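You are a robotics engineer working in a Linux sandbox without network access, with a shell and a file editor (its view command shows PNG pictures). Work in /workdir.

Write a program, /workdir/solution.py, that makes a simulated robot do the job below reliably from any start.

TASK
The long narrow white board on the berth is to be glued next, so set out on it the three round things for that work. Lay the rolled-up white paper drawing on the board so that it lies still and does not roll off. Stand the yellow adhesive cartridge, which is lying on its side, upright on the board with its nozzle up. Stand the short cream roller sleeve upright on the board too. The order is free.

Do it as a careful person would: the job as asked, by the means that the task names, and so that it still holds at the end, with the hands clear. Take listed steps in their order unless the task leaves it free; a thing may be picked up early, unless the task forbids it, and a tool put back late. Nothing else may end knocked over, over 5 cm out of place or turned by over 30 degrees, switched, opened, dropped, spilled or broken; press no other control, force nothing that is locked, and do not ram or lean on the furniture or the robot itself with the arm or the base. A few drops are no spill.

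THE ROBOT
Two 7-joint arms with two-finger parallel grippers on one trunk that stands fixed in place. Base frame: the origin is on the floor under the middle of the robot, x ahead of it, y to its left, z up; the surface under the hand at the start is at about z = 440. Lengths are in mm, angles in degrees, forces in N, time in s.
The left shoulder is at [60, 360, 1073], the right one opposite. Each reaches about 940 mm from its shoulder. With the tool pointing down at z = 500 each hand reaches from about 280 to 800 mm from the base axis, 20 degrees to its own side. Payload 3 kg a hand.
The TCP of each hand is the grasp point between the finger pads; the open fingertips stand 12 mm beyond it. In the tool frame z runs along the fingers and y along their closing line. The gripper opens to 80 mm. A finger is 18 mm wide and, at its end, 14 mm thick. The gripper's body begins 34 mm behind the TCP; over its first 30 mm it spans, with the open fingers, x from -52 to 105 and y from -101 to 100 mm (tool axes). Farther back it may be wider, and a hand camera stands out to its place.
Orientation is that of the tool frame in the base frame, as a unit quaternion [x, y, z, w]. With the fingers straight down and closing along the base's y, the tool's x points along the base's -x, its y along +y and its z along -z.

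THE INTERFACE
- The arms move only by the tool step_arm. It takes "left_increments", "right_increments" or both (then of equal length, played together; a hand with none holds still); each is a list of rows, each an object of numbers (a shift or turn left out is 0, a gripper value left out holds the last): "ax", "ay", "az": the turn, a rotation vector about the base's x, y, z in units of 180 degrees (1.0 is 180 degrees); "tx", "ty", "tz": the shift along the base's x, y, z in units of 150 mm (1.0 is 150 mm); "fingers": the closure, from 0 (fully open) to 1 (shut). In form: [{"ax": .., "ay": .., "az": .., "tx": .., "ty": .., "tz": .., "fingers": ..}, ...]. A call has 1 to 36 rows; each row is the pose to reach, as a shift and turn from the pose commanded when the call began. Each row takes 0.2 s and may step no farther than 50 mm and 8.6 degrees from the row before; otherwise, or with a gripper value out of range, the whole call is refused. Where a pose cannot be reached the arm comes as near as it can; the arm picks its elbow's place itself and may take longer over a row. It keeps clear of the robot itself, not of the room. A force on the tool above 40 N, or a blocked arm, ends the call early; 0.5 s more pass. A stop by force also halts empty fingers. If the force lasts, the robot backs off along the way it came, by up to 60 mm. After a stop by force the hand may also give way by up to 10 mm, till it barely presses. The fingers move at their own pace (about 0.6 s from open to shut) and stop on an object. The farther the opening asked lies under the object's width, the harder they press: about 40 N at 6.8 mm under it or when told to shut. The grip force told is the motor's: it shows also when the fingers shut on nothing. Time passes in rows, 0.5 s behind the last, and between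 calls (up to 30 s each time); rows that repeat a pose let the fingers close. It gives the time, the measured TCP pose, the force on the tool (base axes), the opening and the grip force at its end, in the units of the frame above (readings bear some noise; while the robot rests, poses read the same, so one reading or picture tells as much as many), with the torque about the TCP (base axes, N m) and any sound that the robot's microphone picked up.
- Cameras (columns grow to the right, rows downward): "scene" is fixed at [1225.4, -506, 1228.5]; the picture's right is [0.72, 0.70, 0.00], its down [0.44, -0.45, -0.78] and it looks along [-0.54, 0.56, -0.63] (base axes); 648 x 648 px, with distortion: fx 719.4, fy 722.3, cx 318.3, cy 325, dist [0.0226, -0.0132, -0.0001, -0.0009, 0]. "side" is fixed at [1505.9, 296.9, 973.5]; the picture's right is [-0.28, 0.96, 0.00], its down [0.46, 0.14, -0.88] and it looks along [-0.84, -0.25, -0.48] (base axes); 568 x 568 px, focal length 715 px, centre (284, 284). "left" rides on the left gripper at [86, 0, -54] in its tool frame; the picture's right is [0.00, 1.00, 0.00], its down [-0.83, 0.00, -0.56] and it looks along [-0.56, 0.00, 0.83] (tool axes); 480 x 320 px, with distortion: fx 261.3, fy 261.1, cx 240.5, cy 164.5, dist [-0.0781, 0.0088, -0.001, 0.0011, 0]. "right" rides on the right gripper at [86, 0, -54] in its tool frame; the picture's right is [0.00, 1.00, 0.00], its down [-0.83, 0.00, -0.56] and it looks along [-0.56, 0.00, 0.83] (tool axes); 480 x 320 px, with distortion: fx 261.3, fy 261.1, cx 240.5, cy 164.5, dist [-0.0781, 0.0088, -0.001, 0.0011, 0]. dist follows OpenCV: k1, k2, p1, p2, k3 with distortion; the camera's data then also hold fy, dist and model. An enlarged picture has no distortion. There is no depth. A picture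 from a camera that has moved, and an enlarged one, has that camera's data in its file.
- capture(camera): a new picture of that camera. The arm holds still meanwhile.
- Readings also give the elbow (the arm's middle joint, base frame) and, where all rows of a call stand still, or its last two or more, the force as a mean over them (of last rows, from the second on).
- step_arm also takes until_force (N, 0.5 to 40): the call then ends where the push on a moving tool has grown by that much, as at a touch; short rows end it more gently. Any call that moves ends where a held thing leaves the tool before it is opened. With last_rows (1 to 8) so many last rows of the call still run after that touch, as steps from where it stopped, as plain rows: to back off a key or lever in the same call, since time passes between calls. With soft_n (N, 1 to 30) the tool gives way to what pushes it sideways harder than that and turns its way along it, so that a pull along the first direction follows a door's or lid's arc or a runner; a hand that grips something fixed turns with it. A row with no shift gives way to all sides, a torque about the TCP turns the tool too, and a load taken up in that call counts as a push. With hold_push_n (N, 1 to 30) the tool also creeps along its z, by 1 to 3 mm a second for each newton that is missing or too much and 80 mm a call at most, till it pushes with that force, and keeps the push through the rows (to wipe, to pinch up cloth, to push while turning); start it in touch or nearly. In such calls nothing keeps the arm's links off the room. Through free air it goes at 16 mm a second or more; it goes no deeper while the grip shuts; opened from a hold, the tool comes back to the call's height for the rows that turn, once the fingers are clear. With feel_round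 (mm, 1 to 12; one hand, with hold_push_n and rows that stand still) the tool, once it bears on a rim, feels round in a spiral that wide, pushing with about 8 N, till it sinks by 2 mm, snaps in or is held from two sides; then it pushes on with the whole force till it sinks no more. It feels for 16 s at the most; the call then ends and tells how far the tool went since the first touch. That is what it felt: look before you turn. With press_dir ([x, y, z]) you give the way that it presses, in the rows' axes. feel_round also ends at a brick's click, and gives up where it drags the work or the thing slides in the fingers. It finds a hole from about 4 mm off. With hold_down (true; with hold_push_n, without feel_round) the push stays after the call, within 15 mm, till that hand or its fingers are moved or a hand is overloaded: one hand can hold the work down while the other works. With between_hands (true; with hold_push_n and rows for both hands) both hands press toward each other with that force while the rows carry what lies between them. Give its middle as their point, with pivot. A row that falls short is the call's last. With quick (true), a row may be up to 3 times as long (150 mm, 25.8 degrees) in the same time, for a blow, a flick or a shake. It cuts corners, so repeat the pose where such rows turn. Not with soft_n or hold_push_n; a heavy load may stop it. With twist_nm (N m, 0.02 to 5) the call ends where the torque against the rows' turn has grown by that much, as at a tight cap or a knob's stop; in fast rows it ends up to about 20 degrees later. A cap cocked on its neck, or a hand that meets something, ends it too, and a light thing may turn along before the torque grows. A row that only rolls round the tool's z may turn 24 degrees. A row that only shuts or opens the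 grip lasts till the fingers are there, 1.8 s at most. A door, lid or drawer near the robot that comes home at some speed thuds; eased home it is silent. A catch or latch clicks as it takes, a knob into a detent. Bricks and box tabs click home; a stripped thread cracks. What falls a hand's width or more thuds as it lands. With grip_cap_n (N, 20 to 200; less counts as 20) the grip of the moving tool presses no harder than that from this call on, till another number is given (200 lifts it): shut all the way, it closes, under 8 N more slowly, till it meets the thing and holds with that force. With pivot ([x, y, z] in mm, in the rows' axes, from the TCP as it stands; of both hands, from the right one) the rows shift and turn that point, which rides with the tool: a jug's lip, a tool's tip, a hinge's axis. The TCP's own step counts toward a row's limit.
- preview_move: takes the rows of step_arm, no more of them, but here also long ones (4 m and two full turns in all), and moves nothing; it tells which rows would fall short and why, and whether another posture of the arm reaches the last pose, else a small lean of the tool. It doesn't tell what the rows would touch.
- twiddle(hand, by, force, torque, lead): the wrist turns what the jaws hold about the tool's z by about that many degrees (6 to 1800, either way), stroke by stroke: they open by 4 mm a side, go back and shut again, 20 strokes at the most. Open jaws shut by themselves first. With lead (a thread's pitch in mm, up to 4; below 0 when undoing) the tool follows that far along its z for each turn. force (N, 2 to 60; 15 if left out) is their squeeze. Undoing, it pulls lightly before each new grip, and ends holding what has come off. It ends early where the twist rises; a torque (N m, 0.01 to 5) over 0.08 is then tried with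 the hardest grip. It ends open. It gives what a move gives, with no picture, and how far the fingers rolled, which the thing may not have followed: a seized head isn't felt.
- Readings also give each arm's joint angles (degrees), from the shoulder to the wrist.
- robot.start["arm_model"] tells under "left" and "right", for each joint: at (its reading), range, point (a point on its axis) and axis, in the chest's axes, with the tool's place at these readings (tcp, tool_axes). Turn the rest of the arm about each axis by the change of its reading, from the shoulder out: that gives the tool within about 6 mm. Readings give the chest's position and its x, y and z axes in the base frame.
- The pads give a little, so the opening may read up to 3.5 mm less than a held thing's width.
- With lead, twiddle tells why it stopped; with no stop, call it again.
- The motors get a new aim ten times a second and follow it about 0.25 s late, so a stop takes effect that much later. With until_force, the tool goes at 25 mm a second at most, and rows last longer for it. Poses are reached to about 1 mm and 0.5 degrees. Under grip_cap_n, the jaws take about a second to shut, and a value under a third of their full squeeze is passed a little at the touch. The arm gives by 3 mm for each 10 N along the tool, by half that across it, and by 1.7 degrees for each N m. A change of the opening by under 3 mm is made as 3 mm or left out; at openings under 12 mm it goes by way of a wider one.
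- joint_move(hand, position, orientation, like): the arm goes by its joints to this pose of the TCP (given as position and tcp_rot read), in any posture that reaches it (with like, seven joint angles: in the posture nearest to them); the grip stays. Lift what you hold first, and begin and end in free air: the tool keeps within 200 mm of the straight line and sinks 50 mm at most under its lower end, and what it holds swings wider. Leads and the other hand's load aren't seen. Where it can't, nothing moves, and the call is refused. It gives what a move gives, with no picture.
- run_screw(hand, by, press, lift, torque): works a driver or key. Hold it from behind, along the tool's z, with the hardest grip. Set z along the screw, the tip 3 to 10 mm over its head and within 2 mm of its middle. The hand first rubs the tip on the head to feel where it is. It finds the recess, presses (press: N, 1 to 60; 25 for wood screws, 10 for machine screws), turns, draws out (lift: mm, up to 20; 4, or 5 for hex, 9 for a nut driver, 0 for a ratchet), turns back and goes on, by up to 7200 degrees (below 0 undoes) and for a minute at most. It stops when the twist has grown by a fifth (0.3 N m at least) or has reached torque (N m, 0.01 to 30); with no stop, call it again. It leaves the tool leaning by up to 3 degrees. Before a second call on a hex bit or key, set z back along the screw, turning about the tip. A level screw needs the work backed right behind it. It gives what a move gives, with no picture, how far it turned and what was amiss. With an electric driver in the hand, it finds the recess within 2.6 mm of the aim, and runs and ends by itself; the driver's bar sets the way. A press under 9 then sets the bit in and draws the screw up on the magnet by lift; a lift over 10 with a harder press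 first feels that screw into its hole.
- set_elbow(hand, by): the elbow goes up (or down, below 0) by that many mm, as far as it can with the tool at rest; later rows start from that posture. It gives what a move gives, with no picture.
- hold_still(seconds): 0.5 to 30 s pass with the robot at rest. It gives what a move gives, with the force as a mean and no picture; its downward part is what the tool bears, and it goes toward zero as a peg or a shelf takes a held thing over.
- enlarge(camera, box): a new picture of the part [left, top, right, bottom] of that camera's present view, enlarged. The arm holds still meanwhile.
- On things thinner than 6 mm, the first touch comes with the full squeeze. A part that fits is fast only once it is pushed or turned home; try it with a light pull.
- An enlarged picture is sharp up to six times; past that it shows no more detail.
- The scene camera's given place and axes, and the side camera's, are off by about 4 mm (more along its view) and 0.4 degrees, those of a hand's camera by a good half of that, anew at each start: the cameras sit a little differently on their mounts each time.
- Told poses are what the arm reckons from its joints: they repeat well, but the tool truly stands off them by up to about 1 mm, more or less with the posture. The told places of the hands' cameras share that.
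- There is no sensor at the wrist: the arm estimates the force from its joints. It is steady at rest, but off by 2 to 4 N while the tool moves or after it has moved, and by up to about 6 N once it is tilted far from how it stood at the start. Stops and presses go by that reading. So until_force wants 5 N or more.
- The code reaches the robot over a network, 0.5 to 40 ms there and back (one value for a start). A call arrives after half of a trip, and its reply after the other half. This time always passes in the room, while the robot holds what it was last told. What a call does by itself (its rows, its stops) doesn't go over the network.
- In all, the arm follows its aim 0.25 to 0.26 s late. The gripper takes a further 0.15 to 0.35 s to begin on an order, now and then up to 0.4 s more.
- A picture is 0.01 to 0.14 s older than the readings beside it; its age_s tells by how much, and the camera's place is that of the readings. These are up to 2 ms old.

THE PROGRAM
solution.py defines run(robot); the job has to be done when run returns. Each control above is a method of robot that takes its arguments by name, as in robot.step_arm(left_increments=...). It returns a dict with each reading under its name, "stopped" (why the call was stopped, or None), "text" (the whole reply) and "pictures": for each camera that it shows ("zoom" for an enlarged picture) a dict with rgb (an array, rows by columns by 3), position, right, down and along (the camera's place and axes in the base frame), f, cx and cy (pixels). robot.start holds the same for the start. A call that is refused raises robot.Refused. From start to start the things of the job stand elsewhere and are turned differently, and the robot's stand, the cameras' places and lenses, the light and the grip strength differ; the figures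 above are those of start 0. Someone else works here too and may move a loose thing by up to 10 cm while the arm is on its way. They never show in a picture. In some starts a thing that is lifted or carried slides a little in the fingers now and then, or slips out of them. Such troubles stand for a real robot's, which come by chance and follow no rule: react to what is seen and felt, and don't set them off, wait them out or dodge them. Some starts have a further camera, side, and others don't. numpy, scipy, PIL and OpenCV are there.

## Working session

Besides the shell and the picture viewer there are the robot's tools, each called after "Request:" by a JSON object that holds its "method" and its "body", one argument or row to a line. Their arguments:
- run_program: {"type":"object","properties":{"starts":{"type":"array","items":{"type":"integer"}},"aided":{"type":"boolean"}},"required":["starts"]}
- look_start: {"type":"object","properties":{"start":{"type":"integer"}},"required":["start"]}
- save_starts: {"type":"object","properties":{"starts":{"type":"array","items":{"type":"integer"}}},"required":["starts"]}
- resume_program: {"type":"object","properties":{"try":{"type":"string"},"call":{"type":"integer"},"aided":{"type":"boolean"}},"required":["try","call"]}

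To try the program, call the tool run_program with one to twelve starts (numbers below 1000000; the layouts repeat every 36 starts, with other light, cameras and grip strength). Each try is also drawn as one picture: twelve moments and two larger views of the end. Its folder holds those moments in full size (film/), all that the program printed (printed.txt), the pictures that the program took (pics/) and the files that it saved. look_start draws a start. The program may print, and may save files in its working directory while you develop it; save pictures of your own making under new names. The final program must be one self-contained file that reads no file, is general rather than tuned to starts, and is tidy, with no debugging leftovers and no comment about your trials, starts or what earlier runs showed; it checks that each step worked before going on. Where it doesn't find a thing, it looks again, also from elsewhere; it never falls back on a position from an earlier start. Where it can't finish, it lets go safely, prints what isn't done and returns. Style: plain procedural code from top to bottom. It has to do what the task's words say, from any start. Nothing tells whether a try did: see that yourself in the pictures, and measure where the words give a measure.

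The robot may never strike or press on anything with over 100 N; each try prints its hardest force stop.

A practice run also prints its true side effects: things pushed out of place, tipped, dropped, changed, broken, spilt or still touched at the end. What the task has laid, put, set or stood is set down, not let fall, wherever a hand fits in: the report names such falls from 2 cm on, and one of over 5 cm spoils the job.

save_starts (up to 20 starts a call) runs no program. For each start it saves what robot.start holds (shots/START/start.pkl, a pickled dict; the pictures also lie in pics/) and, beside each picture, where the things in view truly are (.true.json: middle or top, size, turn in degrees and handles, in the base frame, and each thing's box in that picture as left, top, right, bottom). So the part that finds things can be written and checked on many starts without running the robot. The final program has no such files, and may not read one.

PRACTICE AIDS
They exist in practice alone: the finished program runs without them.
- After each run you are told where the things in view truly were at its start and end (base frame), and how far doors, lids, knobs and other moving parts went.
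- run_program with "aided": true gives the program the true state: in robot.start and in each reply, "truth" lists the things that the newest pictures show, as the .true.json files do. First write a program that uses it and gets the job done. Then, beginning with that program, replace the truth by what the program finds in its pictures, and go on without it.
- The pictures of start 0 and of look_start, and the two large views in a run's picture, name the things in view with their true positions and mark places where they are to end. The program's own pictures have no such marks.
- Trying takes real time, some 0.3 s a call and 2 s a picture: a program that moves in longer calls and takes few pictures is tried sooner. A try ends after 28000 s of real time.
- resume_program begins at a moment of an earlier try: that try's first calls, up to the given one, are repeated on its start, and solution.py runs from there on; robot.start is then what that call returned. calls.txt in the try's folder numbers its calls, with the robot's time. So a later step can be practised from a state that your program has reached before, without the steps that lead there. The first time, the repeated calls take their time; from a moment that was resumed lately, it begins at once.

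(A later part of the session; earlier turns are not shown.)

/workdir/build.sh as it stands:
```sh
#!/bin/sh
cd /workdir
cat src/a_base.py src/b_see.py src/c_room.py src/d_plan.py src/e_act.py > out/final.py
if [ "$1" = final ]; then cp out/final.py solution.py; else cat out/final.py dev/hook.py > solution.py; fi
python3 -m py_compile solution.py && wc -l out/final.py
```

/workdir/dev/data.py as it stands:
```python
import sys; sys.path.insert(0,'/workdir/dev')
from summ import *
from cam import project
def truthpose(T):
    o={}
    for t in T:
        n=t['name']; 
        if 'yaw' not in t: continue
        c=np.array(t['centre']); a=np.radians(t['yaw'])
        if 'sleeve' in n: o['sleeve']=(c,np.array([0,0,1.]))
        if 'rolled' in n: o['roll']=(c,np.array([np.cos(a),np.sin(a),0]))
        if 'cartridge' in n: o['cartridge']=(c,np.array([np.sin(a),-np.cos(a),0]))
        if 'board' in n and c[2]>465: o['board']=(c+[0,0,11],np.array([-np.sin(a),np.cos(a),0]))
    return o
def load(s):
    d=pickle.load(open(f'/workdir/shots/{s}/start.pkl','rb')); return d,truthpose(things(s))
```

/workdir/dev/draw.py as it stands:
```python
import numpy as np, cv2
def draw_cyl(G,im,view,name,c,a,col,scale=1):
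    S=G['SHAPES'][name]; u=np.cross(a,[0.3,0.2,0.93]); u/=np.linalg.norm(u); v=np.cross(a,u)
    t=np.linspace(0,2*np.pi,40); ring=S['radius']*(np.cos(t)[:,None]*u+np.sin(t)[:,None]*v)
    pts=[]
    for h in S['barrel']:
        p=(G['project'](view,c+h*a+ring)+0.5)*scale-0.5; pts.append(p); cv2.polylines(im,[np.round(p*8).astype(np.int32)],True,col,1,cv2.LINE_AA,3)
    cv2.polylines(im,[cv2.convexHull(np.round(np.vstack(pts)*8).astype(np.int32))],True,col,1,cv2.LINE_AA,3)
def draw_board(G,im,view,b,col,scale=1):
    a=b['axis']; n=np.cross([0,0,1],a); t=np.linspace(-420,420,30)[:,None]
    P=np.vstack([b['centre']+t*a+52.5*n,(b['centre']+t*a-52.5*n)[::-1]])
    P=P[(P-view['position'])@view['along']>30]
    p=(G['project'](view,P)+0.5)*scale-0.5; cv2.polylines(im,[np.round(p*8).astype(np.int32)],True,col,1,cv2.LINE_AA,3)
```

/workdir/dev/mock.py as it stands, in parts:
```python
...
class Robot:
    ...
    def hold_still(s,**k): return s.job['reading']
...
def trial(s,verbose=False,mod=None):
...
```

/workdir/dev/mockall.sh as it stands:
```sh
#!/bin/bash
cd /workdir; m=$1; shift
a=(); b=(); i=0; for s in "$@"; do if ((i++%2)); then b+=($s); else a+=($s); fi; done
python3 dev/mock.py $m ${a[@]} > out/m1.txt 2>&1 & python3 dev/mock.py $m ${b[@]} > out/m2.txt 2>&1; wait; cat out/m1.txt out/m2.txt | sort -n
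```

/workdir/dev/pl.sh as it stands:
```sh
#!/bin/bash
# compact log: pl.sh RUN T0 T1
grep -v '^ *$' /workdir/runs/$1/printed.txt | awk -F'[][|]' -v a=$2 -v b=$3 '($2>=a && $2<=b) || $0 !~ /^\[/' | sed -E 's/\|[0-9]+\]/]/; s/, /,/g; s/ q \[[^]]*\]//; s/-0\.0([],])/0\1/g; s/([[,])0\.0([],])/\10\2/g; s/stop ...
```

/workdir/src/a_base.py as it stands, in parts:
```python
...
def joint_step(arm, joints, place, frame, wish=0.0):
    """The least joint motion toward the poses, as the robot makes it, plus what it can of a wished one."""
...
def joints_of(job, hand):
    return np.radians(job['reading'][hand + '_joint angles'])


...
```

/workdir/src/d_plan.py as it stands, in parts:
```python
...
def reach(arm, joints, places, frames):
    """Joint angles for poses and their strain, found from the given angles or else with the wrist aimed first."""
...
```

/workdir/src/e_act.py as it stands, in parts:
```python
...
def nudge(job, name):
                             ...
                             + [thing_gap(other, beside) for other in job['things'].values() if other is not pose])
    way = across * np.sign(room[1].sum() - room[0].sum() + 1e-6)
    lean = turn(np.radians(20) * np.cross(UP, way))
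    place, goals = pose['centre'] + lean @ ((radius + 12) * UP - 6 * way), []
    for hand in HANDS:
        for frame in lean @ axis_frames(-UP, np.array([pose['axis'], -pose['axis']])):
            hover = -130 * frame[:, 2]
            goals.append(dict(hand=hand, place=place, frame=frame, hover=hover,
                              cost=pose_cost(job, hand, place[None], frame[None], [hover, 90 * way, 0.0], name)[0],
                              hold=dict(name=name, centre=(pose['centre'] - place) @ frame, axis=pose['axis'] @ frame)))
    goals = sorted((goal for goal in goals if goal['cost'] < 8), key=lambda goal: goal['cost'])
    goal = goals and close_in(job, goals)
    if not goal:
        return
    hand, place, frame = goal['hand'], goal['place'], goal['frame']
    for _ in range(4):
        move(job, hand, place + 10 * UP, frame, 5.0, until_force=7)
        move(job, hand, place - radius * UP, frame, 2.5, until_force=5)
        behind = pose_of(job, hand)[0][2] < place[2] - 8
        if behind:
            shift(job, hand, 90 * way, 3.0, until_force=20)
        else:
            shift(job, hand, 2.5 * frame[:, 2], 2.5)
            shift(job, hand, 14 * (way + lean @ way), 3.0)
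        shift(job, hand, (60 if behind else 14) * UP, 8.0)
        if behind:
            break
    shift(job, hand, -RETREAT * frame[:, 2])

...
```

```bash
cd /workdir && cat > dev/mkresume.py <<'EOF'
# builds solution.py that starts the whole program afresh from a resumed moment of run argv[1]
import sys,pickle,numpy as np
L=pickle.load(open(f'/workdir/runs/{sys.argv[1]}/log.pkl','rb')); s=L['start']
cams=sorted({v['camera'] for v in L['views']})
def plain(x):
    if isinstance(x,dict): return {k:plain(v) for k,v in x.items()}
    if isinstance(x,(list,tuple,np.ndarray)): return [plain(v) for v in x]
    return x.item() if hasattr(x,'item') else x
keep={k:plain(s[k]) for k in ('arm_model','chest position','chest axes')}
src=open('/workdir/out/final.py').read()+open('/workdir/dev/hook.py').read()+f'''
_run2 = run
class _R:
    def __init__(s, r):
        s._r = r; d = dict(r.hold_still(seconds=0.5)); d.update({keep!r})
        d['pictures'] = {{c: r.capture(camera=c)['pictures'][c] for c in {cams!r}}}; s.start = d
    def __getattr__(s, n): return getattr(s._r, n)
def run(robot): _run2(_R(robot))
'''
open('/workdir/solution.py','w').write(src)
EOF
sed -i "s/f\"shed{r:.1f}z/f\"shed{r}z/" dev/mock.py; dev/mockall.sh q 0 4 8 15 17 18 1028 23 1001 9 | cut -c1-330; grep -n step_arm runs/017_start80/calls.txt | awk '$2>135 && $2<160'
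```

```text
 0 YYY | R r0.4 r0.1 shedTruez[0.2, 0.6, -0.8] @-120 0.9 r1.2 | S r0.1 r0.3 @-280 0.1 r0.5 | C r1.4 r0.1 @-370 0.8 r1.5 r0.3 || cord21r+ thin24c- crat21r+ mg7 sh0 rows321 39s
 4 YYY | R r1.3 r0.2 shedTruez[0.2, 0.6, -0.8] @-120 3.1 r1.3 | S r0.1 r0.2 @-280 0.1 r0.5 | C r2.1 r0.1 @-370 1.6 r1.7 r0.3 || cord4r+ thin24c- sock-11r-[405, -385, 458] mg8 sh0 rows323 39s
 8 YYY | R r0.8 r0.2 shedTruez[0.2, 0.6, -0.8] @-130 1.1 r1.6 | S r0.3 r0.3 @-290 0.3 r0.5 | C r1.0 r0.1 @-380 0.8 r1.2 r0.3 || cord20c+ crat21r+ sock-11r-[476, -379, 458] mg8 sh0 rows331 30s
 9 YYY | R r6.4 r0.2 NUDGE | R r1.8 r0.1 @-130 0.9 r1.2 | S r0.4 r0.3 @-290 0.3 r0.6 | C r1.1 r0.2 @-380 0.8 r11.7 r2.1 r0.3 || cord14c+ thin-1c+[329, 106, 597] crat22r+ rail-0r-[345, -298, 458] sock7r+ mg10 sh0 rows438 27s
15 YYY | R r0.6 r0.1 shedTruez[0.1, 0.6, -0.8] @-130 0.6 r1.2 | S r0.4 r0.2 @-290 0.3 r0.5 | C r1.1 r0.1 @-380 0.8 r1.0 r0.3 || cord14c+ crat22r+ mg8 sh0 rows314 34s
17 YYY | R r0.5 r0.2 shedTruez[0.0, 0.7, -0.7] @-120 1.2 r1.3 | S l0.1 r0.3 r0.4 @-280 0.1 r0.5 | C r0.8 r0.3 r0.3 @-370 0.7 r1.5 r0.3 || cord15r+ thin24c- crat21r+ mg9 sh0 rows372 44s
18 YYY | R r1.2 r0.2 shedTruez[0.2, 0.6, -0.8] @-130 1.3 r1.9 | S r0.9 r0.4 @-290 0.3 r0.5 | C r1.1 r0.1 @-380 0.8 r1.1 r0.3 || cord17r+ crat22r+ mg4 sh0 rows319 30s
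23 YYY | R r0.4 r0.2 shedTruez[0.2, 0.6, -0.8] @-130 1.0 r0.8 | S r0.3 r0.3 @-290 0.3 r0.6 | C l1.7 r0.3 r0.4 @-370 2.1 r1.0 r0.4 || cord18r+ thin10c- crat21r+ sock19r- mg8 sh0 rows353 39s
1001 YYY | R r1.4 r0.1 shedTruez[0.2, 0.6, -0.8] @-120 1.5 r2.3 | S r0.1 r0.2 @-280 0.1 r0.5 | C r1.0 r0.1 @-370 0.6 r1.2 r0.3 || cord6r+ thin24c- crat21r- mg8 sh0 rows308 25s
1028 YYY | R r1.3 r0.1 shedTruez[0.2, 0.6, -0.8] @-120 1.4 r1.4 | S r0.1 r0.2 @-280 0.1 r0.5 | C r2.1 r0.1 @-370 1.5 r1.8 r0.3 || cord4r+ thin24c- crat19r+ mg9 sh0 rows318 23s
53:53 135.2 s step_arm
54:54 138.2 s step_arm
55:55 139.8 s step_arm
56:56 141.1 s step_arm
57:57 143.0 s step_arm
63:63 154.9 s step_arm
```

```bash
cd /workdir && python3 dev/mkresume.py 017_start80 && python3 -m py_compile solution.py
```

```text
(no output)
```

Request:
{"method": "resume_program", "body": {
  "try": "017_start80",
  "call": 57
}}

```text
start 80: the program ran to its end; ended at 305 s after 79 calls; force stops 0; side effects: none; picture: runs/021_start80/film.png
truly, at the start (base frame, mm): roller sleeve middle [713.0, -182.0, 490.0], turned 92.0 degrees; lining board middle [700.0, 136.0, 473.0], turned -86.0 degrees; rolled joinery drawing middle [515.0, -391.0, 468.0], turned 160.0 degrees; bonding adhesive cartridge middle [538.0, -30.0, 463.0], turned -108.0 degrees; work light cord middle [610.0, 23.0, 796.0]; brass tee middle [533.0, 339.0, 459.0], turned -95.0 degrees; oak wedge middle [610.0, 340.0, 454.0], turned -103.0 degrees; parts crate middle [480.0, 395.0, 502.0], turned -87.0 degrees; brass hinge middle [610.0, 455.0, 447.0], turned -79.0 degrees; oak wedge middle [440.0, 340.0, 454.0], turned -99.0 degrees; door catch middle [525.0, 455.0, 455.0], turned -99.0 degrees; lining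 board middle [720.0, 148.0, 451.0], turned -87.0 degrees; bronze union middle [640.0, 505.0, 469.0], turned -90.0 degrees; deck cleat middle [440.0, 455.0, 460.0], turned -87.0 degrees; brass elbow middle [360.0, 335.0, 460.0], turned -89.0 degrees; brass hinge middle [355.0, 455.0, 447.0], turned -102.0 degrees
truly, at the end (base frame, mm): roller sleeve middle [439.0, 117.0, 534.0], turned 91.0 degrees; lining board middle [700.0, 137.0, 473.0], turned -86.0 degrees; rolled joinery drawing middle [603.0, 128.0, 500.0], turned -176.0 degrees; bonding adhesive cartridge middle [340.0, 111.0, 600.0], turned 161.0 degrees; work light cord middle [597.0, 55.0, 798.0]
```

```bash
cd /workdir && r=$(ls runs | tail -1); dev/pl.sh $r 0 2000 130 | awk '/grasps/{f=1} f' | grep -v 'route\|loc \(roll\|slee\)\|BOARD\|stock' | head -64
```

```text
[168] grasps cartridge []
[198] send l 12 [370,330,1001] z [-0.2,0,-1.0] e1 w 80.0 g 0 F [1,-1,0] 
[203] send r 14 [562,-1,623] z [0,0.3,-0.9] e0 w 68.5 g 0 F [-1,1,0] 
[203] loc cart v10 _ [561,52,464] ax[-1.0,-0.07,0] m0.83 
[206] send r 7 [565,25,556] z [0,0.3,-0.9] e1 w 68.5 g 0 F [-1,1,0] 
[206] loc cart v11 _ [560,51,464] ax[-1.0,-0.07,0] m0.83 
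[209] send r 11 [561,45,508] z [0,0.3,-0.9] e1 w 68.5 g 0 F [-1,1,0] 
[210] send r 14 [561,44,500] z [0,0.3,-0.9] e25 w 68.8 g 0 F [1,0,1] STOP5: force
[211] send r 2 [561,44,500] z [0,0.3,-0.9] e2 w 68.2 g 0 F [-3,-2,5] 
[214] send r 10 [562,19,495] z [0,0.3,-0.9] e2 w 68.5 g 0 F [-3,0,4] 
[215] send r 2 [563,18,507] z [0,0.3,-0.9] e2 w 68.5 g 0 F [-1,0,-1] 
[217] send r 6 [561,44,509] z [0,0.3,-0.9] e1 w 68.5 g 0 F [-1,1,-1] 
[218] send r 14 [562,45,502] z [0,0.3,-0.9] e26 w 68.8 g 0 F [-1,0,1] STOP5: force
[219] send r 2 [562,45,502] z [0,0.3,-0.9] e2 w 68.5 g 0 F [-2,-1,4] 
[222] send r 10 [564,20,499] z [0,0.3,-0.9] e3 w 68.2 g 0 F [-2,1,9] 
[223] send r 2 [562,17,508] z [0,0.3,-0.9] e6 w 68.5 g 0 F [-1,1,-1] 
[224] send r 6 [561,45,509] z [0,0.3,-0.9] e1 w 68.5 g 0 F [1,1,0] 
[226] send r 14 [562,45,498] z [0,0.3,-0.9] e22 w 68.5 g 0 F [-1,0,0] STOP7: force
[227] send r 2 [562,46,496] z [0,0.3,-0.9] e2 w 68.5 g 0 F [-1,3,2] 
[230] send r 10 [563,18,490] z [0,0.3,-0.9] e2 w 68.5 g 0 F [0,0,0] 
[231] send r 2 [563,18,504] z [0,0.3,-0.9] e1 w 68.5 g 0 F [0,1,1] 
[232] send r 6 [562,44,509] z [0,0.3,-0.9] e0 w 68.5 g 0 F [-1,0,-2] 
[236] send r 14 [561,45,476] z [0,0.3,-0.9] e1 w 68.5 g 0 F [-1,0,0] 
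[240] send r 16 [564,-1,476] z [0,0.3,-0.9] e1 w 68.5 g 0 F [-1,2,1] 
[243] send r 15 [565,-46,476] z [0,0.3,-0.9] e1 w 68.5 g 0 F [1,2,1] 
[245] send r 8 [565,-46,536] z [0,0.3,-0.9] e1 w 68.5 g 0 F [0,3,-1] 
[247] send r 4 [568,-70,602] z [0,0.3,-0.9] e0 w 68.5 g 0 F [-2,1,-1] 
[247] nudged
[249] loc cart v12 _ [570,-73,465] ax[-1.0,-0.07,-0.01] m0.80 
[249] grasps cartridge [('r',0.61,[3,0,2],[0,0.0,-1.0],[-1.0,-0.1,0]),('l',1.14,[-5,0,2],[0,-0.2,-1.0],[-1.0,-0.1,0])]
[259] send r 14 [572,-74,597] z [0,0.0,-1.0] e1 w 68.5 g 0 F [2,2,0] 
[259] loc cart v16 _ [570,-71,464] ax[-1.0,-0.06,0] m0.81 
[261] send r 6 [572,-70,525] z [0,0,-1.0] e1 w 68.5 g 0 F [-1,0,0] 
[261] loc cart v17 _ [572,-71,464] ax[-1.0,-0.06,0] m0.74 
[264] send r 12 [575,-71,466] z [0,0,-1.0] e1 w 68.5 g 0 F [2,0,0] 
[266] send r 3 [575,-71,466] z [0,0,-1.0] e0 w 47.0 g 38 F [0,2,0] 
[268] send r 6 [576,-70,506] z [0,0,-1.0] e1 w 47.0 g 38 F [1,0,-5] 
[268] hold [18] m0.72 [4.0,0,2.1] ang 90.4
[268] placings [(0.26,-360,[0.2,1.0,0],[0,0.0,1.0]),(4.25,-380,[-0.3,0.9,0],[0,0,1.0])]
[275] send r 23 [400,34,758] z [-0.6,0.3,-0.7] e1 w 47.0 g 39 F [-1,1,-4] 
[280] send r 22 [340,108,635] z [0.2,1.0,0] e1 w 47.0 g 39 F [-2,-1,-7] 
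[280] hold [19] m0.75 [3.0,0,2.6] ang 90.4
[283] send r 4 [340,108,611] z [0.2,1.0,0] e1 w 47.0 g 39 F [-2,-1,-6] 
[285] send r 12 [339,109,593] z [0.2,1.0,0] e10 w 47.0 g 39 F [-2,-2,-6] STOP10: force
[285] hold [22] m0.72 [2.8,0,3.7] ang 90.4
[287] send r 3 [340,109,594] z [0.2,1.0,0] e1 w 51.8 g 0 F [-3,-2,-2] 
[288] send r 3 [340,109,594] z [0.2,1.0,0] e0 w 68.8 g 0 F [-3,-2,-3] 
[290] send r 6 [328,40,594] z [0.2,1.0,0] e1 w 68.8 g 0 F [-2,0,-1] 
[292] loc cart v23 ^ [342,106,600] ax[0,0.0,1.0] m0.73 
[302] send r 19 [420,-141,950] z [-0.2,0,-1.0] e1 w 68.8 g 0 F [0,1,0] 
[304] loc cart v27 ^ [340,110,600] ax[0,0.0,1.0] m0.70 
All three are set out.
```

```bash
cd /workdir && sed -i 's/shift(job, hand, 90 \* way, 3.0, until_force=20)/shift(job, hand, 70 * way, 3.0, until_force=20)/; s/\[hover, 90 \* way, 0.0\]/[hover, 70 * way, 0.0]/' src/e_act.py && cat > dev/t_r9.py <<'EOF'
import sys; sys.path.insert(0,'/workdir/dev')
import mock,lg
from lg import *
o=lg.plan_route
def pr(job,goal):
    r=o(job,goal)
    if job['held'] and job['held']['name']=='cartridge':
        hand=goal['hand']; arm=job['arms'][hand]; q=joints_of(job,hand)[None]; pl=goal['place']+goal['hover']
        print('cost',r[2],'q0',np.round(np.degrees(q[0])),'end',np.round(np.degrees(reach(arm,q[0],pl[None],goal['frame'][None])[0][0])),np.round(goal['frame'][:,2],1))
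        for p,F in list(zip(r[0],r[1])):
            for _ in range(3): q,e=joint_step(arm,q,p,F); q=np.clip(q,*arm['range'].T)
            if r[2]>5: print(np.round(p),np.round(F[:,2],1),np.round(np.degrees(q[0])),np.round(e))
    return r
lg.plan_route=pr
mock.trial(int(sys.argv[1]),True)
EOF
python3 dev/t_r9.py 9 | cut -c1-400
```

```text
cost 11.694644527525366 q0 [ 20.  78.  11.  88. -39.  18.  78.] end [ 20.  73.  20. 118. 129.  81. -20.] [0.2 1.  0. ]
[541. -31. 505.] [ 0.  0. -1.] [ 20.  78.  11.  88. -39.  18.  78.] [0.]
[524. -29. 513.] [-0.1 -0.  -1. ] [ 18.  77.  14.  90. -36.  23.  77.] [0.]
[508. -28. 520.] [-0.2 -0.  -1. ] [ 16.  76.  18.  91. -33.  28.  76.] [0.]
[491. -27. 527.] [-0.2 -0.  -1. ] [ 14.  75.  20.  93. -31.  31.  75.] [0.]
[475. -25. 534.] [-0.3 -0.  -0.9] [ 11.  75.  23.  94. -28.  35.  74.] [0.]
[458. -24. 541.] [-0.4  0.  -0.9] [  9.  75.  26.  94. -25.  39.  73.] [0.]
[441. -22. 548.] [-0.5  0.1 -0.9] [  6.  76.  28.  95. -22.  42.  71.] [0.]
[425. -21. 555.] [-0.6  0.1 -0.8] [  3.  77.  31.  96. -19.  45.  70.] [0.]
[418. -13. 563.] [-0.6  0.1 -0.8] [  1.  77.  33.  96. -17.  47.  70.] [0.]
[411.  -6. 570.] [-0.7  0.2 -0.7] [ -1.  79.  35.  96. -15.  49.  69.] [0.]
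[404.   1. 577.] [-0.7  0.2 -0.7] [ -2.  79.  36.  96. -13.  49.  69.] [0.]
[398.   8. 584.] [-0.7  0.3 -0.6] [ -4.  81.  38.  97. -11.  51.  68.] [0.]
[391.  16. 591.] [-0.7  0.3 -0.6] [-5. 82. 39. 97. -9. 51. 68.] [0.]
[384.  23. 598.] [-0.7  0.4 -0.5] [-7. 83. 41. 98. -7. 51. 67.] [0.]
[377.  30. 605.] [-0.8  0.4 -0.5] [-9. 84. 42. 99. -5. 50. 67.] [0.]
[370.  38. 612.] [-0.8  0.5 -0.5] [-11.  86.  44. 101.  -3.  49.  66.] [0.]
[364.  45. 619.] [-0.7  0.5 -0.4] [-14.  88.  46. 103.  -1.  47.  65.] [0.]
[357.  52. 627.] [-0.7  0.6 -0.4] [-16.  89.  47. 104.   0.  45.  64.] [0.]
[350.  59. 634.] [-0.7  0.7 -0.3] [-19.  91.  48. 107.   2.  42.  62.] [0.]
[343.  67. 641.] [-0.7  0.7 -0.3] [-20.  93.  49. 109.   3.  40.  61.] [0.]
[337.  74. 648.] [-0.6  0.7 -0.2] [-23.  96.  50. 112.   4.  36.  59.] [0.]
[330.  81. 655.] [-0.6  0.8 -0.2] [-25.  98.  51. 114.   5.  33.  58.] [0.]
[328.  85. 652.] [-0.5  0.9 -0.1] [-29.  99.  52. 115.   8.  28.  53.] [32.]
[326.  88. 650.] [-0.4  0.9 -0.1] [-32.  99.  52. 118.  13.  23.  45.] [70.]
[325.  92. 647.] [-0.3  1.  -0.1] [-35.  99.  53. 120.  20.  18.  36.] [108.]
[323.  95. 645.] [-0.2  1.  -0. ] [-40.  99.  53. 122.  27.  12.  25.] [152.]
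[321.  99. 642.] [-0.1  1.  -0. ] [-43.  99.  54. 124.  33.   8.  16.] [188.]
[320. 102. 640.] [ 0.  1. -0.] [-49.  99.  56. 126.  38.   1.   6.] [243.]
[318. 105. 637.] [0.2 1.  0. ] [-56.  99.  56. 129.  40.  -5.  -2.] [302.]
cost 2.056063822689348 q0 [ 20.  78.  11.  88. -39.  18.  78.] end [ 21.  73.  16. 106.  96.  75.   1.] [-0.3  0.9  0. ]
 9 YYY | R r6.4 h[-78.8, 0.0, 15.9] z[0.0, -0.2, -1.0] x[0.0, 1.0, -0.2] r0.2 NUDGE | R r1.8 h[-39.4, 0.0, 8.9] z[0.0, -0.2, -1.0] x[0.0, 1.0, -0.2] r0.1 @-130 0.9 z[0.2, 0.0, -1.0] x[-1.0, -0.1, -0.2] r1.2 | S r0.4 h[5.2, 0.0, 31.5] z[0.2, -0.0, -1.0] x[-1.0, 0.0, -0.2] r0.3 @-290 0.3 z[0.2, -0.0, -1.0] x[-1.0, 0.0, -0.2] r0.6 | C r1.1 h[3.0, 0.0, 2.0] z[-0.0, 0.0, -1.0] x[-1.0, 0.3, 0.0] r0.2 @-
```

```bash
cd /workdir && ./build.sh && wc -l solution.py src/*.py && cat src/e_act.py
```

```text
1468 out/final.py
  1529 solution.py
   160 src/a_base.py
   367 src/b_see.py
   182 src/c_room.py
   281 src/d_plan.py
   478 src/e_act.py
  2997 total
# ---------------------------------------------------------------- moving

LOOKOUT = dict(left=np.array([380.0, 300.0, 830.0]), right=np.array([420.0, -120.0, 820.0]))
REST = dict(left=np.array([370.0, 330.0, 1000.0]), right=np.array([420.0, -140.0, 950.0]))


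def send(job, hand, places, frames, opening=None, **options):
    """One call of step_arm through these poses; True if nothing stopped it."""
    place, frame = pose_of(job, hand)
    steps = np.hstack([(places - place) / 150, turn_between(frame, frames) / np.pi])
    fingers = {} if opening is None else {'fingers': float(1 - opening / 80)}
    rows = [dict(zip(('tx', 'ty', 'tz', 'ax', 'ay', 'az'), map(float, step)), **fingers) for step in steps]
    try:
        job['reading'] = job['robot'].step_arm(**{hand + '_increments': rows}, **options)
    except job['robot'].Refused:
        return False
    return not job['reading']['stopped']


def follow(job, hand, places, frames, pace=30.0, **options):
    """Go from the present pose through these ones in rows of a given length; True on arrival."""
    place, frame = pose_of(job, hand)
    places, frames = np.vstack([place, places]), np.concatenate([frame[None], frames])
    turns = turn_between(frames[:-1], frames[1:])
    efforts = np.maximum(np.linalg.norm(np.diff(places, axis=0), axis=1) / pace,
                         np.degrees(np.linalg.norm(turns, axis=1)) / min(pace / 4, 7.0)) + 1e-6
    marks = np.r_[0, np.cumsum(efforts)]
    times = np.linspace(0, marks[-1], int(marks[-1]) + 2)[1:]
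    leg = np.clip(np.searchsorted(marks, times) - 1, 0, len(turns) - 1)
    share = ((times - marks[leg]) / efforts[leg])[:, None]
    places, frames = places[leg] + share * (places[leg + 1] - places[leg]), turn(share * turns[leg]) @ frames[leg]
    for part in np.array_split(np.arange(len(times)), len(times) // 25 + 1):
        if not send(job, hand, places[part], frames[part], **options):
            return False
        place, frame = pose_of(job, hand)
        if (np.linalg.norm(place - places[part[-1]]) > 8
                or np.linalg.norm(turn_between(frame, frames[part[-1]])) > np.radians(3)):
            return False
    return True


def move(job, hand, place, frame, pace=20.0, **options):
    return follow(job, hand, place[None], frame[None], pace, **options)


def shift(job, hand, by, pace=20.0, **options):
    place, frame = pose_of(job, hand)
    return move(job, hand, place + by, frame, pace, **options)


def set_fingers(job, hand, opening, **options):
    place, frame = pose_of(job, hand)
    send(job, hand, np.tile(place, (3, 1)), np.tile(frame, (3, 1, 1)), opening, **options)


def wait(job, seconds):
    job['reading'] = job['robot'].hold_still(seconds=seconds)


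def travel(job, goals, **options):
    """Go by the best route to the hover of one of these goals; gives that goal, or None."""
    best = None
    for goal in goals:
        if best is None or goal['cost'] + 1.2 < best[0]:
            places, frames, cost = plan_route(job, goal)
            if cost < 8 and (best is None or goal['cost'] + cost < best[0]):
                best = goal['cost'] + cost, goal, places, frames
    if best is None:
        return None
    _, goal, places, frames = best
    return goal if follow(job, goal['hand'], places[1:], frames[1:], 22.0 if job['held'] else 32.0, **options) else None


def park(job, hand):
    if np.linalg.norm(pose_of(job, hand)[0] - REST[hand]) > 20:
        travel(job, [dict(hand=hand, place=REST[hand], frame=tool_frame(0, 12), hover=0.0, cost=0.0)])


# ---------------------------------------------------------------- looking

def take_views(job, *hands, fixed=True):
    """New pictures from these hands' cameras and from the fixed ones."""
    cameras = [camera for camera in job['robot'].start['pictures'] if camera not in HANDS and fixed]
    return [make_view(job, camera, job['robot'].capture(camera=camera)['pictures'][camera])
            for camera in [*hands, *cameras]]


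def look_at(job, point):
    """Aim a hand's camera at a point, from over the known part of the berth; gives the new views."""
    anchors = [pose['centre'] for pose in job['things'].values()] + [board_end(job), job['board']['centre']]
    frames = np.array([tool_frame(yaw, lean) for yaw in range(-90, 91, 30) for lean in range(-15, 46, 15)])
    goals = []
    for hand in HANDS:
        spots = [np.r_[(LOOKOUT[hand] + share * (anchor - LOOKOUT[hand]))[:2], height]
                 for anchor in anchors for share in (0.0, 0.4, 0.8) for height in (760, 820)]
        places, turned = np.repeat(spots, len(frames), axis=0), np.tile(frames, (len(spots), 1, 1))
        sight = point - places - turned @ [86, 0, -54]
        cost = (8 * (1 - dot(unit(sight), turned @ unit(np.array([-0.42, 0, 0.9]))))
                + (np.linalg.norm(sight, axis=1) / 500) ** 2
                + 0.1 * np.linalg.norm(turn_between(tool_frame(0, 10), turned), axis=1))
        near = np.argsort(cost)[:200]
        cost = cost[near] + pose_cost(job, hand, places[near], turned[near], [0.0])
        best = near[np.argmin(cost)]
        goals.append(dict(hand=hand, place=places[best], frame=turned[best], hover=0.0, cost=cost.min()))
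    goal = min(goals, key=lambda goal: goal['cost'])
    park(job, HANDS[goal['hand'] == 'right'])
    travel(job, [goal])
    return take_views(job, goal['hand'], fixed=False)


def board_end(job):
    """A point of the board close to its end at the robot."""
    return job['board']['centre'] - 0.45 * BOARD_LENGTH * job['board']['axis']


def locate(job, name, views):
    """Bring what is known of a thing up to date with new views; gives its pose if they show it.

    It is likeliest where it was. If it should show there but doesn't, it is marked as lost.
    """
    known, found = job['things'].get(name), search(job, views, name)
    if known:
        found.append(refine(job, views, name, known['standing'], known['row']))

    def merit(pose):
        if not known:
            return pose['match']
        stayed = not known['lost'] and not has_moved(known, pose, 20)
        return pose['match'] + 0.1 * stayed - 0.1 * ramp(np.linalg.norm(pose['centre'] - known['centre']), 150, 300)

    best = max(found, key=merit, default=None)
    if best is None or merit(best) < SURE:
        if known and match(views, name, known['centre'][None], known['axis'][None], prior=0.8)[0] < 0.5:
            job['things'][name] = dict(known, lost=True)
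        return None
    row = best['row']
    if name == 'sleeve' and known and not best['standing']:      # its ends look alike; the top fell outward
        if dot(best['axis'], best['centre'] - known['centre'] if known['standing'] else known['axis']) < 0:
            row = row * [1, 1, 1, -1] + [0, 0, np.pi, 0]
    job['things'][name] = refine(job, views, name, best['standing'], row, 3.0)
    return job['things'][name]


def locate_board(job, views):
    """Find the board, or find it anew if it fits these views clearly better elsewhere; True if so."""
    known, least = job.get('board'), 0.45
    if known:
        least = max(least, match(views, 'board', known['centre'][None], known['axis'][None])[0] + 0.08)
    found = [pose for pose in search(job, views, 'board') if pose['match'] > least]
    if found:
        job['board'] = max(found, key=lambda pose: pose['match'])
    return bool(found)


def is_known(job, name):
    return name in job['things'] and not job['things'][name]['lost']


def has_moved(before, after, limit):
    slant = np.linalg.norm(np.cross(before['axis'], after['axis']))
    return max(np.linalg.norm(after['centre'] - before['centre']), slant * SHAPES[after['name']]['half']) > limit


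def take_stock(job, views):
    """Fit the board and the things afresh to these views; False if they show no board."""
    earlier = job.pop('board', None)
    if not locate_board(job, views):
        job['board'] = earlier
        return False
    job['things'] = {}
    for name in SHAPES:
        locate(job, name, views)
    return True


def survey(job):
    """Draw the hands back, find everything roughly, and then look closer; False if there is no board."""
    views = [make_view(job, hand, job['robot'].start['pictures'][hand]) for hand in HANDS]
    for lean in (5, 30, -20):
        for hand in reversed(HANDS):
            move(job, hand, LOOKOUT[hand], tool_frame(0, lean + 15 * (hand == 'right')), 25.0)
        views += take_views(job, *HANDS)
        if take_stock(job, views):
            break
    else:
        return False
    map_room(job, views[2:])
    views = [view for view in views[2:] if view['camera'] in HANDS] + look_at(job, board_end(job))
    if job['things']:
        views += look_at(job, np.mean([pose['centre'] for pose in job['things'].values()], axis=0))
    fixed = take_views(job)
    take_stock(job, views + fixed)
    for view in fixed:
        job['camera shifts'][view['camera']] = camera_shift(job, view)
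        view['position'] += job['camera shifts'][view['camera']]
    take_stock(job, views + fixed)
    map_room(job, views + fixed)
    return True


def look_for(job, name):
    """Look for a thing round the place where it was last, further and further off, until it shows."""
    board, views = job['board'], take_views(job, *HANDS)
    near = job['things'][name]['centre'] if name in job['things'] else (board_end(job) + board['centre']) / 2
    across = np.cross(UP, board['axis'])
    for along, side in ((0, 0), (0, -1), (0, 1), (-1, -0.5), (1, -0.5), (-1, -1.5), (1, -1.5), (1, 1)):
        if locate(job, name, views):
            return True
        views += look_at(job, np.r_[(near + 220 * (along * board['axis'] + side * across))[:2], BERTH_Z])
    return locate(job, name, views) is not None


def is_set_out(job, name):
    pose, shape = job['things'].get(name), SHAPES[name]
    if not is_known(job, name) or pose['standing'] != shape['stands']:
        return False
    ends = pose['centre'] + np.outer([-1, 1], pose['axis']) * shape['half'] * (not shape['stands'])
    along, across = on_board(job['board'], ends)
    return bool(np.abs(along).max() < BOARD_LENGTH / 2 - shape['radius'] * shape['stands']
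                and np.abs(across).max() < BOARD_WIDTH / 2 - shape['radius'])


def fit_hold(job, hand):
    """Look how the heavy cartridge lies between the pads, where it can have swung and slid.

    The light things need no look: they right themselves when they are set down.
    """
    if job['held']['name'] != 'cartridge':
        return
    hold, (place, frame), views = job['held'], pose_of(job, hand), take_views(job, hand, fixed=False)

    def holds(rows):
        swung = turn(rows[:, :1] * [0, 1, 0])
        axes = swung @ hold['axis']
        return swung @ hold['centre'] + rows[:, 1:2] * axes + rows[:, 2:3] * np.cross([0, 1, 0], axes), axes

    def agreement(rows, fine=None):
        centres, axes = holds(rows)
        centres = centres + rows[:, 3:] * [0, 1, 0]
        return match(views, hold['name'], place + centres @ frame.T, axes @ frame.T, fine)

    row = np.zeros(4)
    for fine, spread in ((None, [0.2, 12, 4, 1.5]), (3.0, [0.06, 4, 3, 1.5]), (1.2, [0.03, 2, 1.5, 0.7])):
        row, _ = minimise(lambda rows: np.abs(rows) @ [0.2, 0.002, 0.006, 0.004] - agreement(rows, fine), row, spread)
    if agreement(row[None])[0] > 0.5:
        centres, axes = holds(row[None])
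        job['held'] = dict(name=hold['name'], centre=centres[0], axis=axes[0])


# ---------------------------------------------------------------- picking up and setting down

def still_holds(job, hand):
    least, most = HELD_WIDTH[job['held']['name']]
    if job['reading'][hand + '_grip_force'] < 3:
        wait(job, 0.8)
    return least < opening_of(job, hand) < most and job['reading'][hand + '_grip_force'] >= 3


def held_pose(job, hand):
    place, frame = pose_of(job, hand)
    return place + frame @ job['held']['centre'], frame @ job['held']['axis']


def let_go(job, hand, lost):
    """Note where the thing is left, open by a little so that it settles, open further and draw the hand back."""
    name, (centre, axis) = job['held']['name'], held_pose(job, hand)
    row = np.r_[centre[:2], np.arctan2(axis[1], axis[0]), 0.0]
    job['things'][name] = dict(resting_pose(job, name, SHAPES[name]['stands'] and axis[2] > 0.9, row), lost=lost)
    job['held'] = None
    if not lost:
        set_fingers(job, hand, 2 * SHAPES[name]['radius'] + 5)
    set_fingers(job, hand, max(open_for(name), min(opening_of(job, hand) + 6, 80)))
    shift(job, hand, -RETREAT * pose_of(job, hand)[1][:, 2], 12.0)


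def close_in(job, goals):
    """Bring the open hand up to a thing, looking at it twice on the way; gives the goal as corrected, or None."""
    hand, name = goals[0]['hand'], goals[0]['hold']['name']
    park(job, HANDS[hand == 'right'])
    goal = travel(job, [goal for goal in goals if goal['hand'] == hand], opening=open_for(name))
    if goal is None:
        job['failed grasps'].append((goals[0]['place'], goals[0]['frame']))
        return None
    hold, place, frame = goal['hold'], goal['place'], goal['frame']
    for back, limit in ((130, 22), (60, 12)):
        expected = job['things'][name]
        if back < 130:
            move(job, hand, place - back * frame[:, 2], frame, 12.0)
        pose = locate(job, name, take_views(job, hand, fixed=False)) or job['things'][name]
        if pose['lost'] or pose['standing'] != expected['standing'] or has_moved(expected, pose, limit):
            job['failed grasps'] += [(place, frame)] * pose['lost']
            shift(job, hand, (back - 130) * frame[:, 2])
            return None
        hold = dict(hold, axis=hold['axis'] * np.sign(dot(pose['axis'], frame @ hold['axis'])))
        place, frame = aligned(hold, pose['centre'], pose['axis'], frame)
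    return dict(goal, hold=hold, place=place, frame=frame)


def pick_up(job, grasps):
    """Take a thing by one of these grasps; gives the hand that holds it, or None."""
    grasp = close_in(job, grasps)
    if grasp is None:
        return None
    hand, place, frame, name = grasp['hand'], grasp['place'], grasp['frame'], grasp['hold']['name']
    if not follow(job, hand, place - np.outer([50, 0], frame[:, 2]), np.array([frame, frame]), 5.0, until_force=7):
        move(job, hand, place, frame, 5.0, until_force=5)
    if np.linalg.norm(pose_of(job, hand)[0] - place) < 6:
        set_fingers(job, hand, 0.0, grip_cap_n=SQUEEZE[name])
        job['held'] = grasp['hold']
        if still_holds(job, hand):
            del job['things'][name]
            return hand
        job['held'] = None
        set_fingers(job, hand, max(open_for(name), min(opening_of(job, hand) + 6, 80)))
    job['failed grasps'].append((place, frame))
    move(job, hand, place - 110 * frame[:, 2], frame, 12.0)
    return None


def nudge(job, name):
    """Roll a lying thing out of a tight place: stroke over its top till the fingertips drop behind it, then push."""
    pose, radius = job['things'][name], SHAPES[name]['radius']
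    across = unit(np.cross(UP, pose['axis']))
    beside = pose['centre'] + np.outer([-1, 1], across)[:, None] * np.array([[30], [60], [90]])
    room = np.minimum.reduce([grid_gap(job['clutter grid'], beside), ground_gap(job['board'], beside + 12 * UP)]
                             + [thing_gap(other, beside) for other in job['things'].values() if other is not pose])
    way = across * np.sign(room[1].sum() - room[0].sum() + 1e-6)
    lean = turn(np.radians(20) * np.cross(UP, way))
    place, goals = pose['centre'] + lean @ ((radius + 12) * UP - 6 * way), []
    for hand in HANDS:
        for frame in lean @ axis_frames(-UP, np.array([pose['axis'], -pose['axis']])):
            hover = -130 * frame[:, 2]
            goals.append(dict(hand=hand, place=place, frame=frame, hover=hover,
                              cost=pose_cost(job, hand, place[None], frame[None], [hover, 70 * way, 0.0], name)[0],
                              hold=dict(name=name, centre=(pose['centre'] - place) @ frame, axis=pose['axis'] @ frame)))
    goals = sorted((goal for goal in goals if goal['cost'] < 8), key=lambda goal: goal['cost'])
    goal = goals and close_in(job, goals)
    if not goal:
        return
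    hand, place, frame = goal['hand'], goal['place'], goal['frame']
    for _ in range(4):
        move(job, hand, place + 10 * UP, frame, 5.0, until_force=7)
        move(job, hand, place - radius * UP, frame, 2.5, until_force=5)
        behind = pose_of(job, hand)[0][2] < place[2] - 8
        if behind:
            shift(job, hand, 70 * way, 3.0, until_force=20)
        else:
            shift(job, hand, 2.5 * frame[:, 2], 2.5)
            shift(job, hand, 14 * (way + lean @ way), 3.0)
        shift(job, hand, (60 if behind else 14) * UP, 8.0)
        if behind:
            break
    shift(job, hand, -RETREAT * frame[:, 2])


def shed_cord(job, hand, caught, way):
    """Lift the roll so that a caught cord slides off: point that end down at the plug and draw the roll away.

    False if there is no room for it.
    """
    (place, frame), (centre, axis) = pose_of(job, hand), held_pose(job, hand)
    axis = axis * np.sign(dot(caught - place, axis) + 1e-6)
    beyond, toward = SHAPES['roll']['half'] - dot(caught - centre, axis), unit(axis * [1, 1, 0])
    yaw = np.arctan2(np.cross(way, toward)[2], -dot(way, toward))
    shares, drawn = np.minimum(np.arange(1, 13)[:, None] / 8, 1), np.maximum(np.arange(-7, 5)[:, None] / 4, 0)
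    ways = []
    for miss in np.minimum([0.15, 0.5, 0.9], abs(yaw)):
        for tilt, climb in ((0.7, 0.5), (0.7, 0.9), (1.0, 0.9)):
            tipping = np.minimum(2 * shares, 1) * (tilt + np.arcsin(axis[2])) * np.cross(UP, toward)
            turns = turn(shares * (yaw - np.sign(yaw) * miss) * UP) @ turn(tipping)
            path = (caught + np.minimum(3 * shares, 1) * (beyond * np.sin(tilt) + 20) * UP
                    + drawn * (beyond + 125) * (np.cos(climb) * way + np.sin(climb) * UP))
            places, frames = path + turns @ (place - caught), turns @ frame
            cost = (pose_cost(job, hand, places, frames, [0.0], 'roll')
                    + crowding(job, hand, *thing_balls('roll', path + turns @ (centre - caught), turns @ axis)))
            ways.append((cost.mean() + 0.5 * cost[3:].max() + miss + 0.5 * (tilt + climb), places, frames))
    cost, places, frames = min(ways, key=lambda way: way[0])
    if cost == np.inf:
        return False
    follow(job, hand, places, frames, 14.0)
    wait(job, 1.0)
    return True


def touch_down(job, hand, place, frame):
    """Lower the held thing until it bears, at about the given pose; True if it does."""
    for _ in range(3):
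        before = pose_of(job, hand)[0][2]
        if move(job, hand, place - 14 * UP, frame, 2.5, until_force=5) or not still_holds(job, hand):
            return False
        height = pose_of(job, hand)[0][2]
        if height < place[2] + 2 or before - height < 1.5:
            break
    return True


def put_down(job, hand):
    """Carry the held thing to the board and lower it there by touch; True once it rests as it should."""
    goal, doubt = None, HOLD_DOUBT[job['held']['name']]
    for _ in range(7):
        if not still_holds(job, hand):
            return False
        fit_hold(job, hand)
        if goal:
            place, frame = aligned(job['held'], goal['centre'], goal['axis'], goal['frame'])
            change = max(np.linalg.norm(place - goal['place']), 90 * np.linalg.norm(turn_between(frame, goal['frame'])))
        if not goal or change > 18 or locate_board(job, take_views(job)):
            goals = choose_placings(job, hand)
            if not goals:
                return False
            goal = travel(job, goals)
            continue
        way_in = place + np.array([goal['hover'], goal['hover'] * [1, 1, 0] + (doubt + 2) * UP, (doubt + 2) * UP])
        if follow(job, hand, way_in[1:], np.array([frame] * 2), 8.0) and touch_down(job, hand, place, frame):
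            fit_hold(job, hand)
            centre, axis = held_pose(job, hand)
            if dot(axis, goal['axis']) > np.cos(np.radians(5)) and centre[2] < goal['centre'][2] + doubt:
                return True
        if still_holds(job, hand):
            follow(job, hand, way_in[::-1], np.array([frame] * 3), 8.0)
    return False


def set_out(job, name, attempt):
    """One attempt at a thing; afterwards the hand is empty and the things have been looked at."""
    grasps = choose_grasps(job, name)
    if not job['things'][name]['standing'] and (not grasps or grasps[0]['hemmed_in'] and attempt % 3):
        nudge(job, name)
        return check_things(job)
    hand = grasps and pick_up(job, grasps)
    if not hand:
        return check_things(job)
    crossing = name == 'roll' and cord_crossing(job, *held_pose(job, hand))
    if not (crossing and shed_cord(job, hand, *crossing)):
        shift(job, hand, LIFT * UP, 8.0)
    rests = put_down(job, hand)
    if not rests and still_holds(job, hand):
        rests = not shift(job, hand, -250 * UP, 5.0, until_force=7) and still_holds(job, hand)
    let_go(job, hand, lost=not rests)
    return check_things(job)


def check_things(job):
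    """Let things come to rest, then see where the board and each of them is."""
    wait(job, 1.5)
    views = take_views(job, *HANDS)
    locate_board(job, views)
    for name in SHAPES:
        locate(job, name, views)


def run(robot):
    job = {'robot': robot, 'reading': robot.start, 'arms': {hand: read_arm(robot.start, hand) for hand in HANDS},
           'held': None, 'things': {}, 'prospects': {}, 'failed grasps': [], 'camera shifts': {}}
    if not survey(job):
        print('Not done: the board was not found, so nothing is set out.')
        return
    for name in job['things']:
        weigh_up(job, name)
    attempts, checked = dict.fromkeys(SHAPES, 0), False
    while True:
        waiting = [name for name in SHAPES if not is_set_out(job, name) and attempts[name] < 10]
        if waiting:
            name, checked = waiting[0], False
            attempts[name] += 1
            if not (is_known(job, name) or look_for(job, name)):
                attempts[name] += 4
            elif not is_set_out(job, name):
                set_out(job, name, attempts[name])
        elif checked:
            break
        else:
            for hand in HANDS:
                park(job, hand)
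            check_things(job)
            checked = True
    missing = [name for name in SHAPES if not is_set_out(job, name)]
    print('Not done: ' + ', '.join(missing) + ' not set out on the board.' if missing else 'All three are set out.')
```

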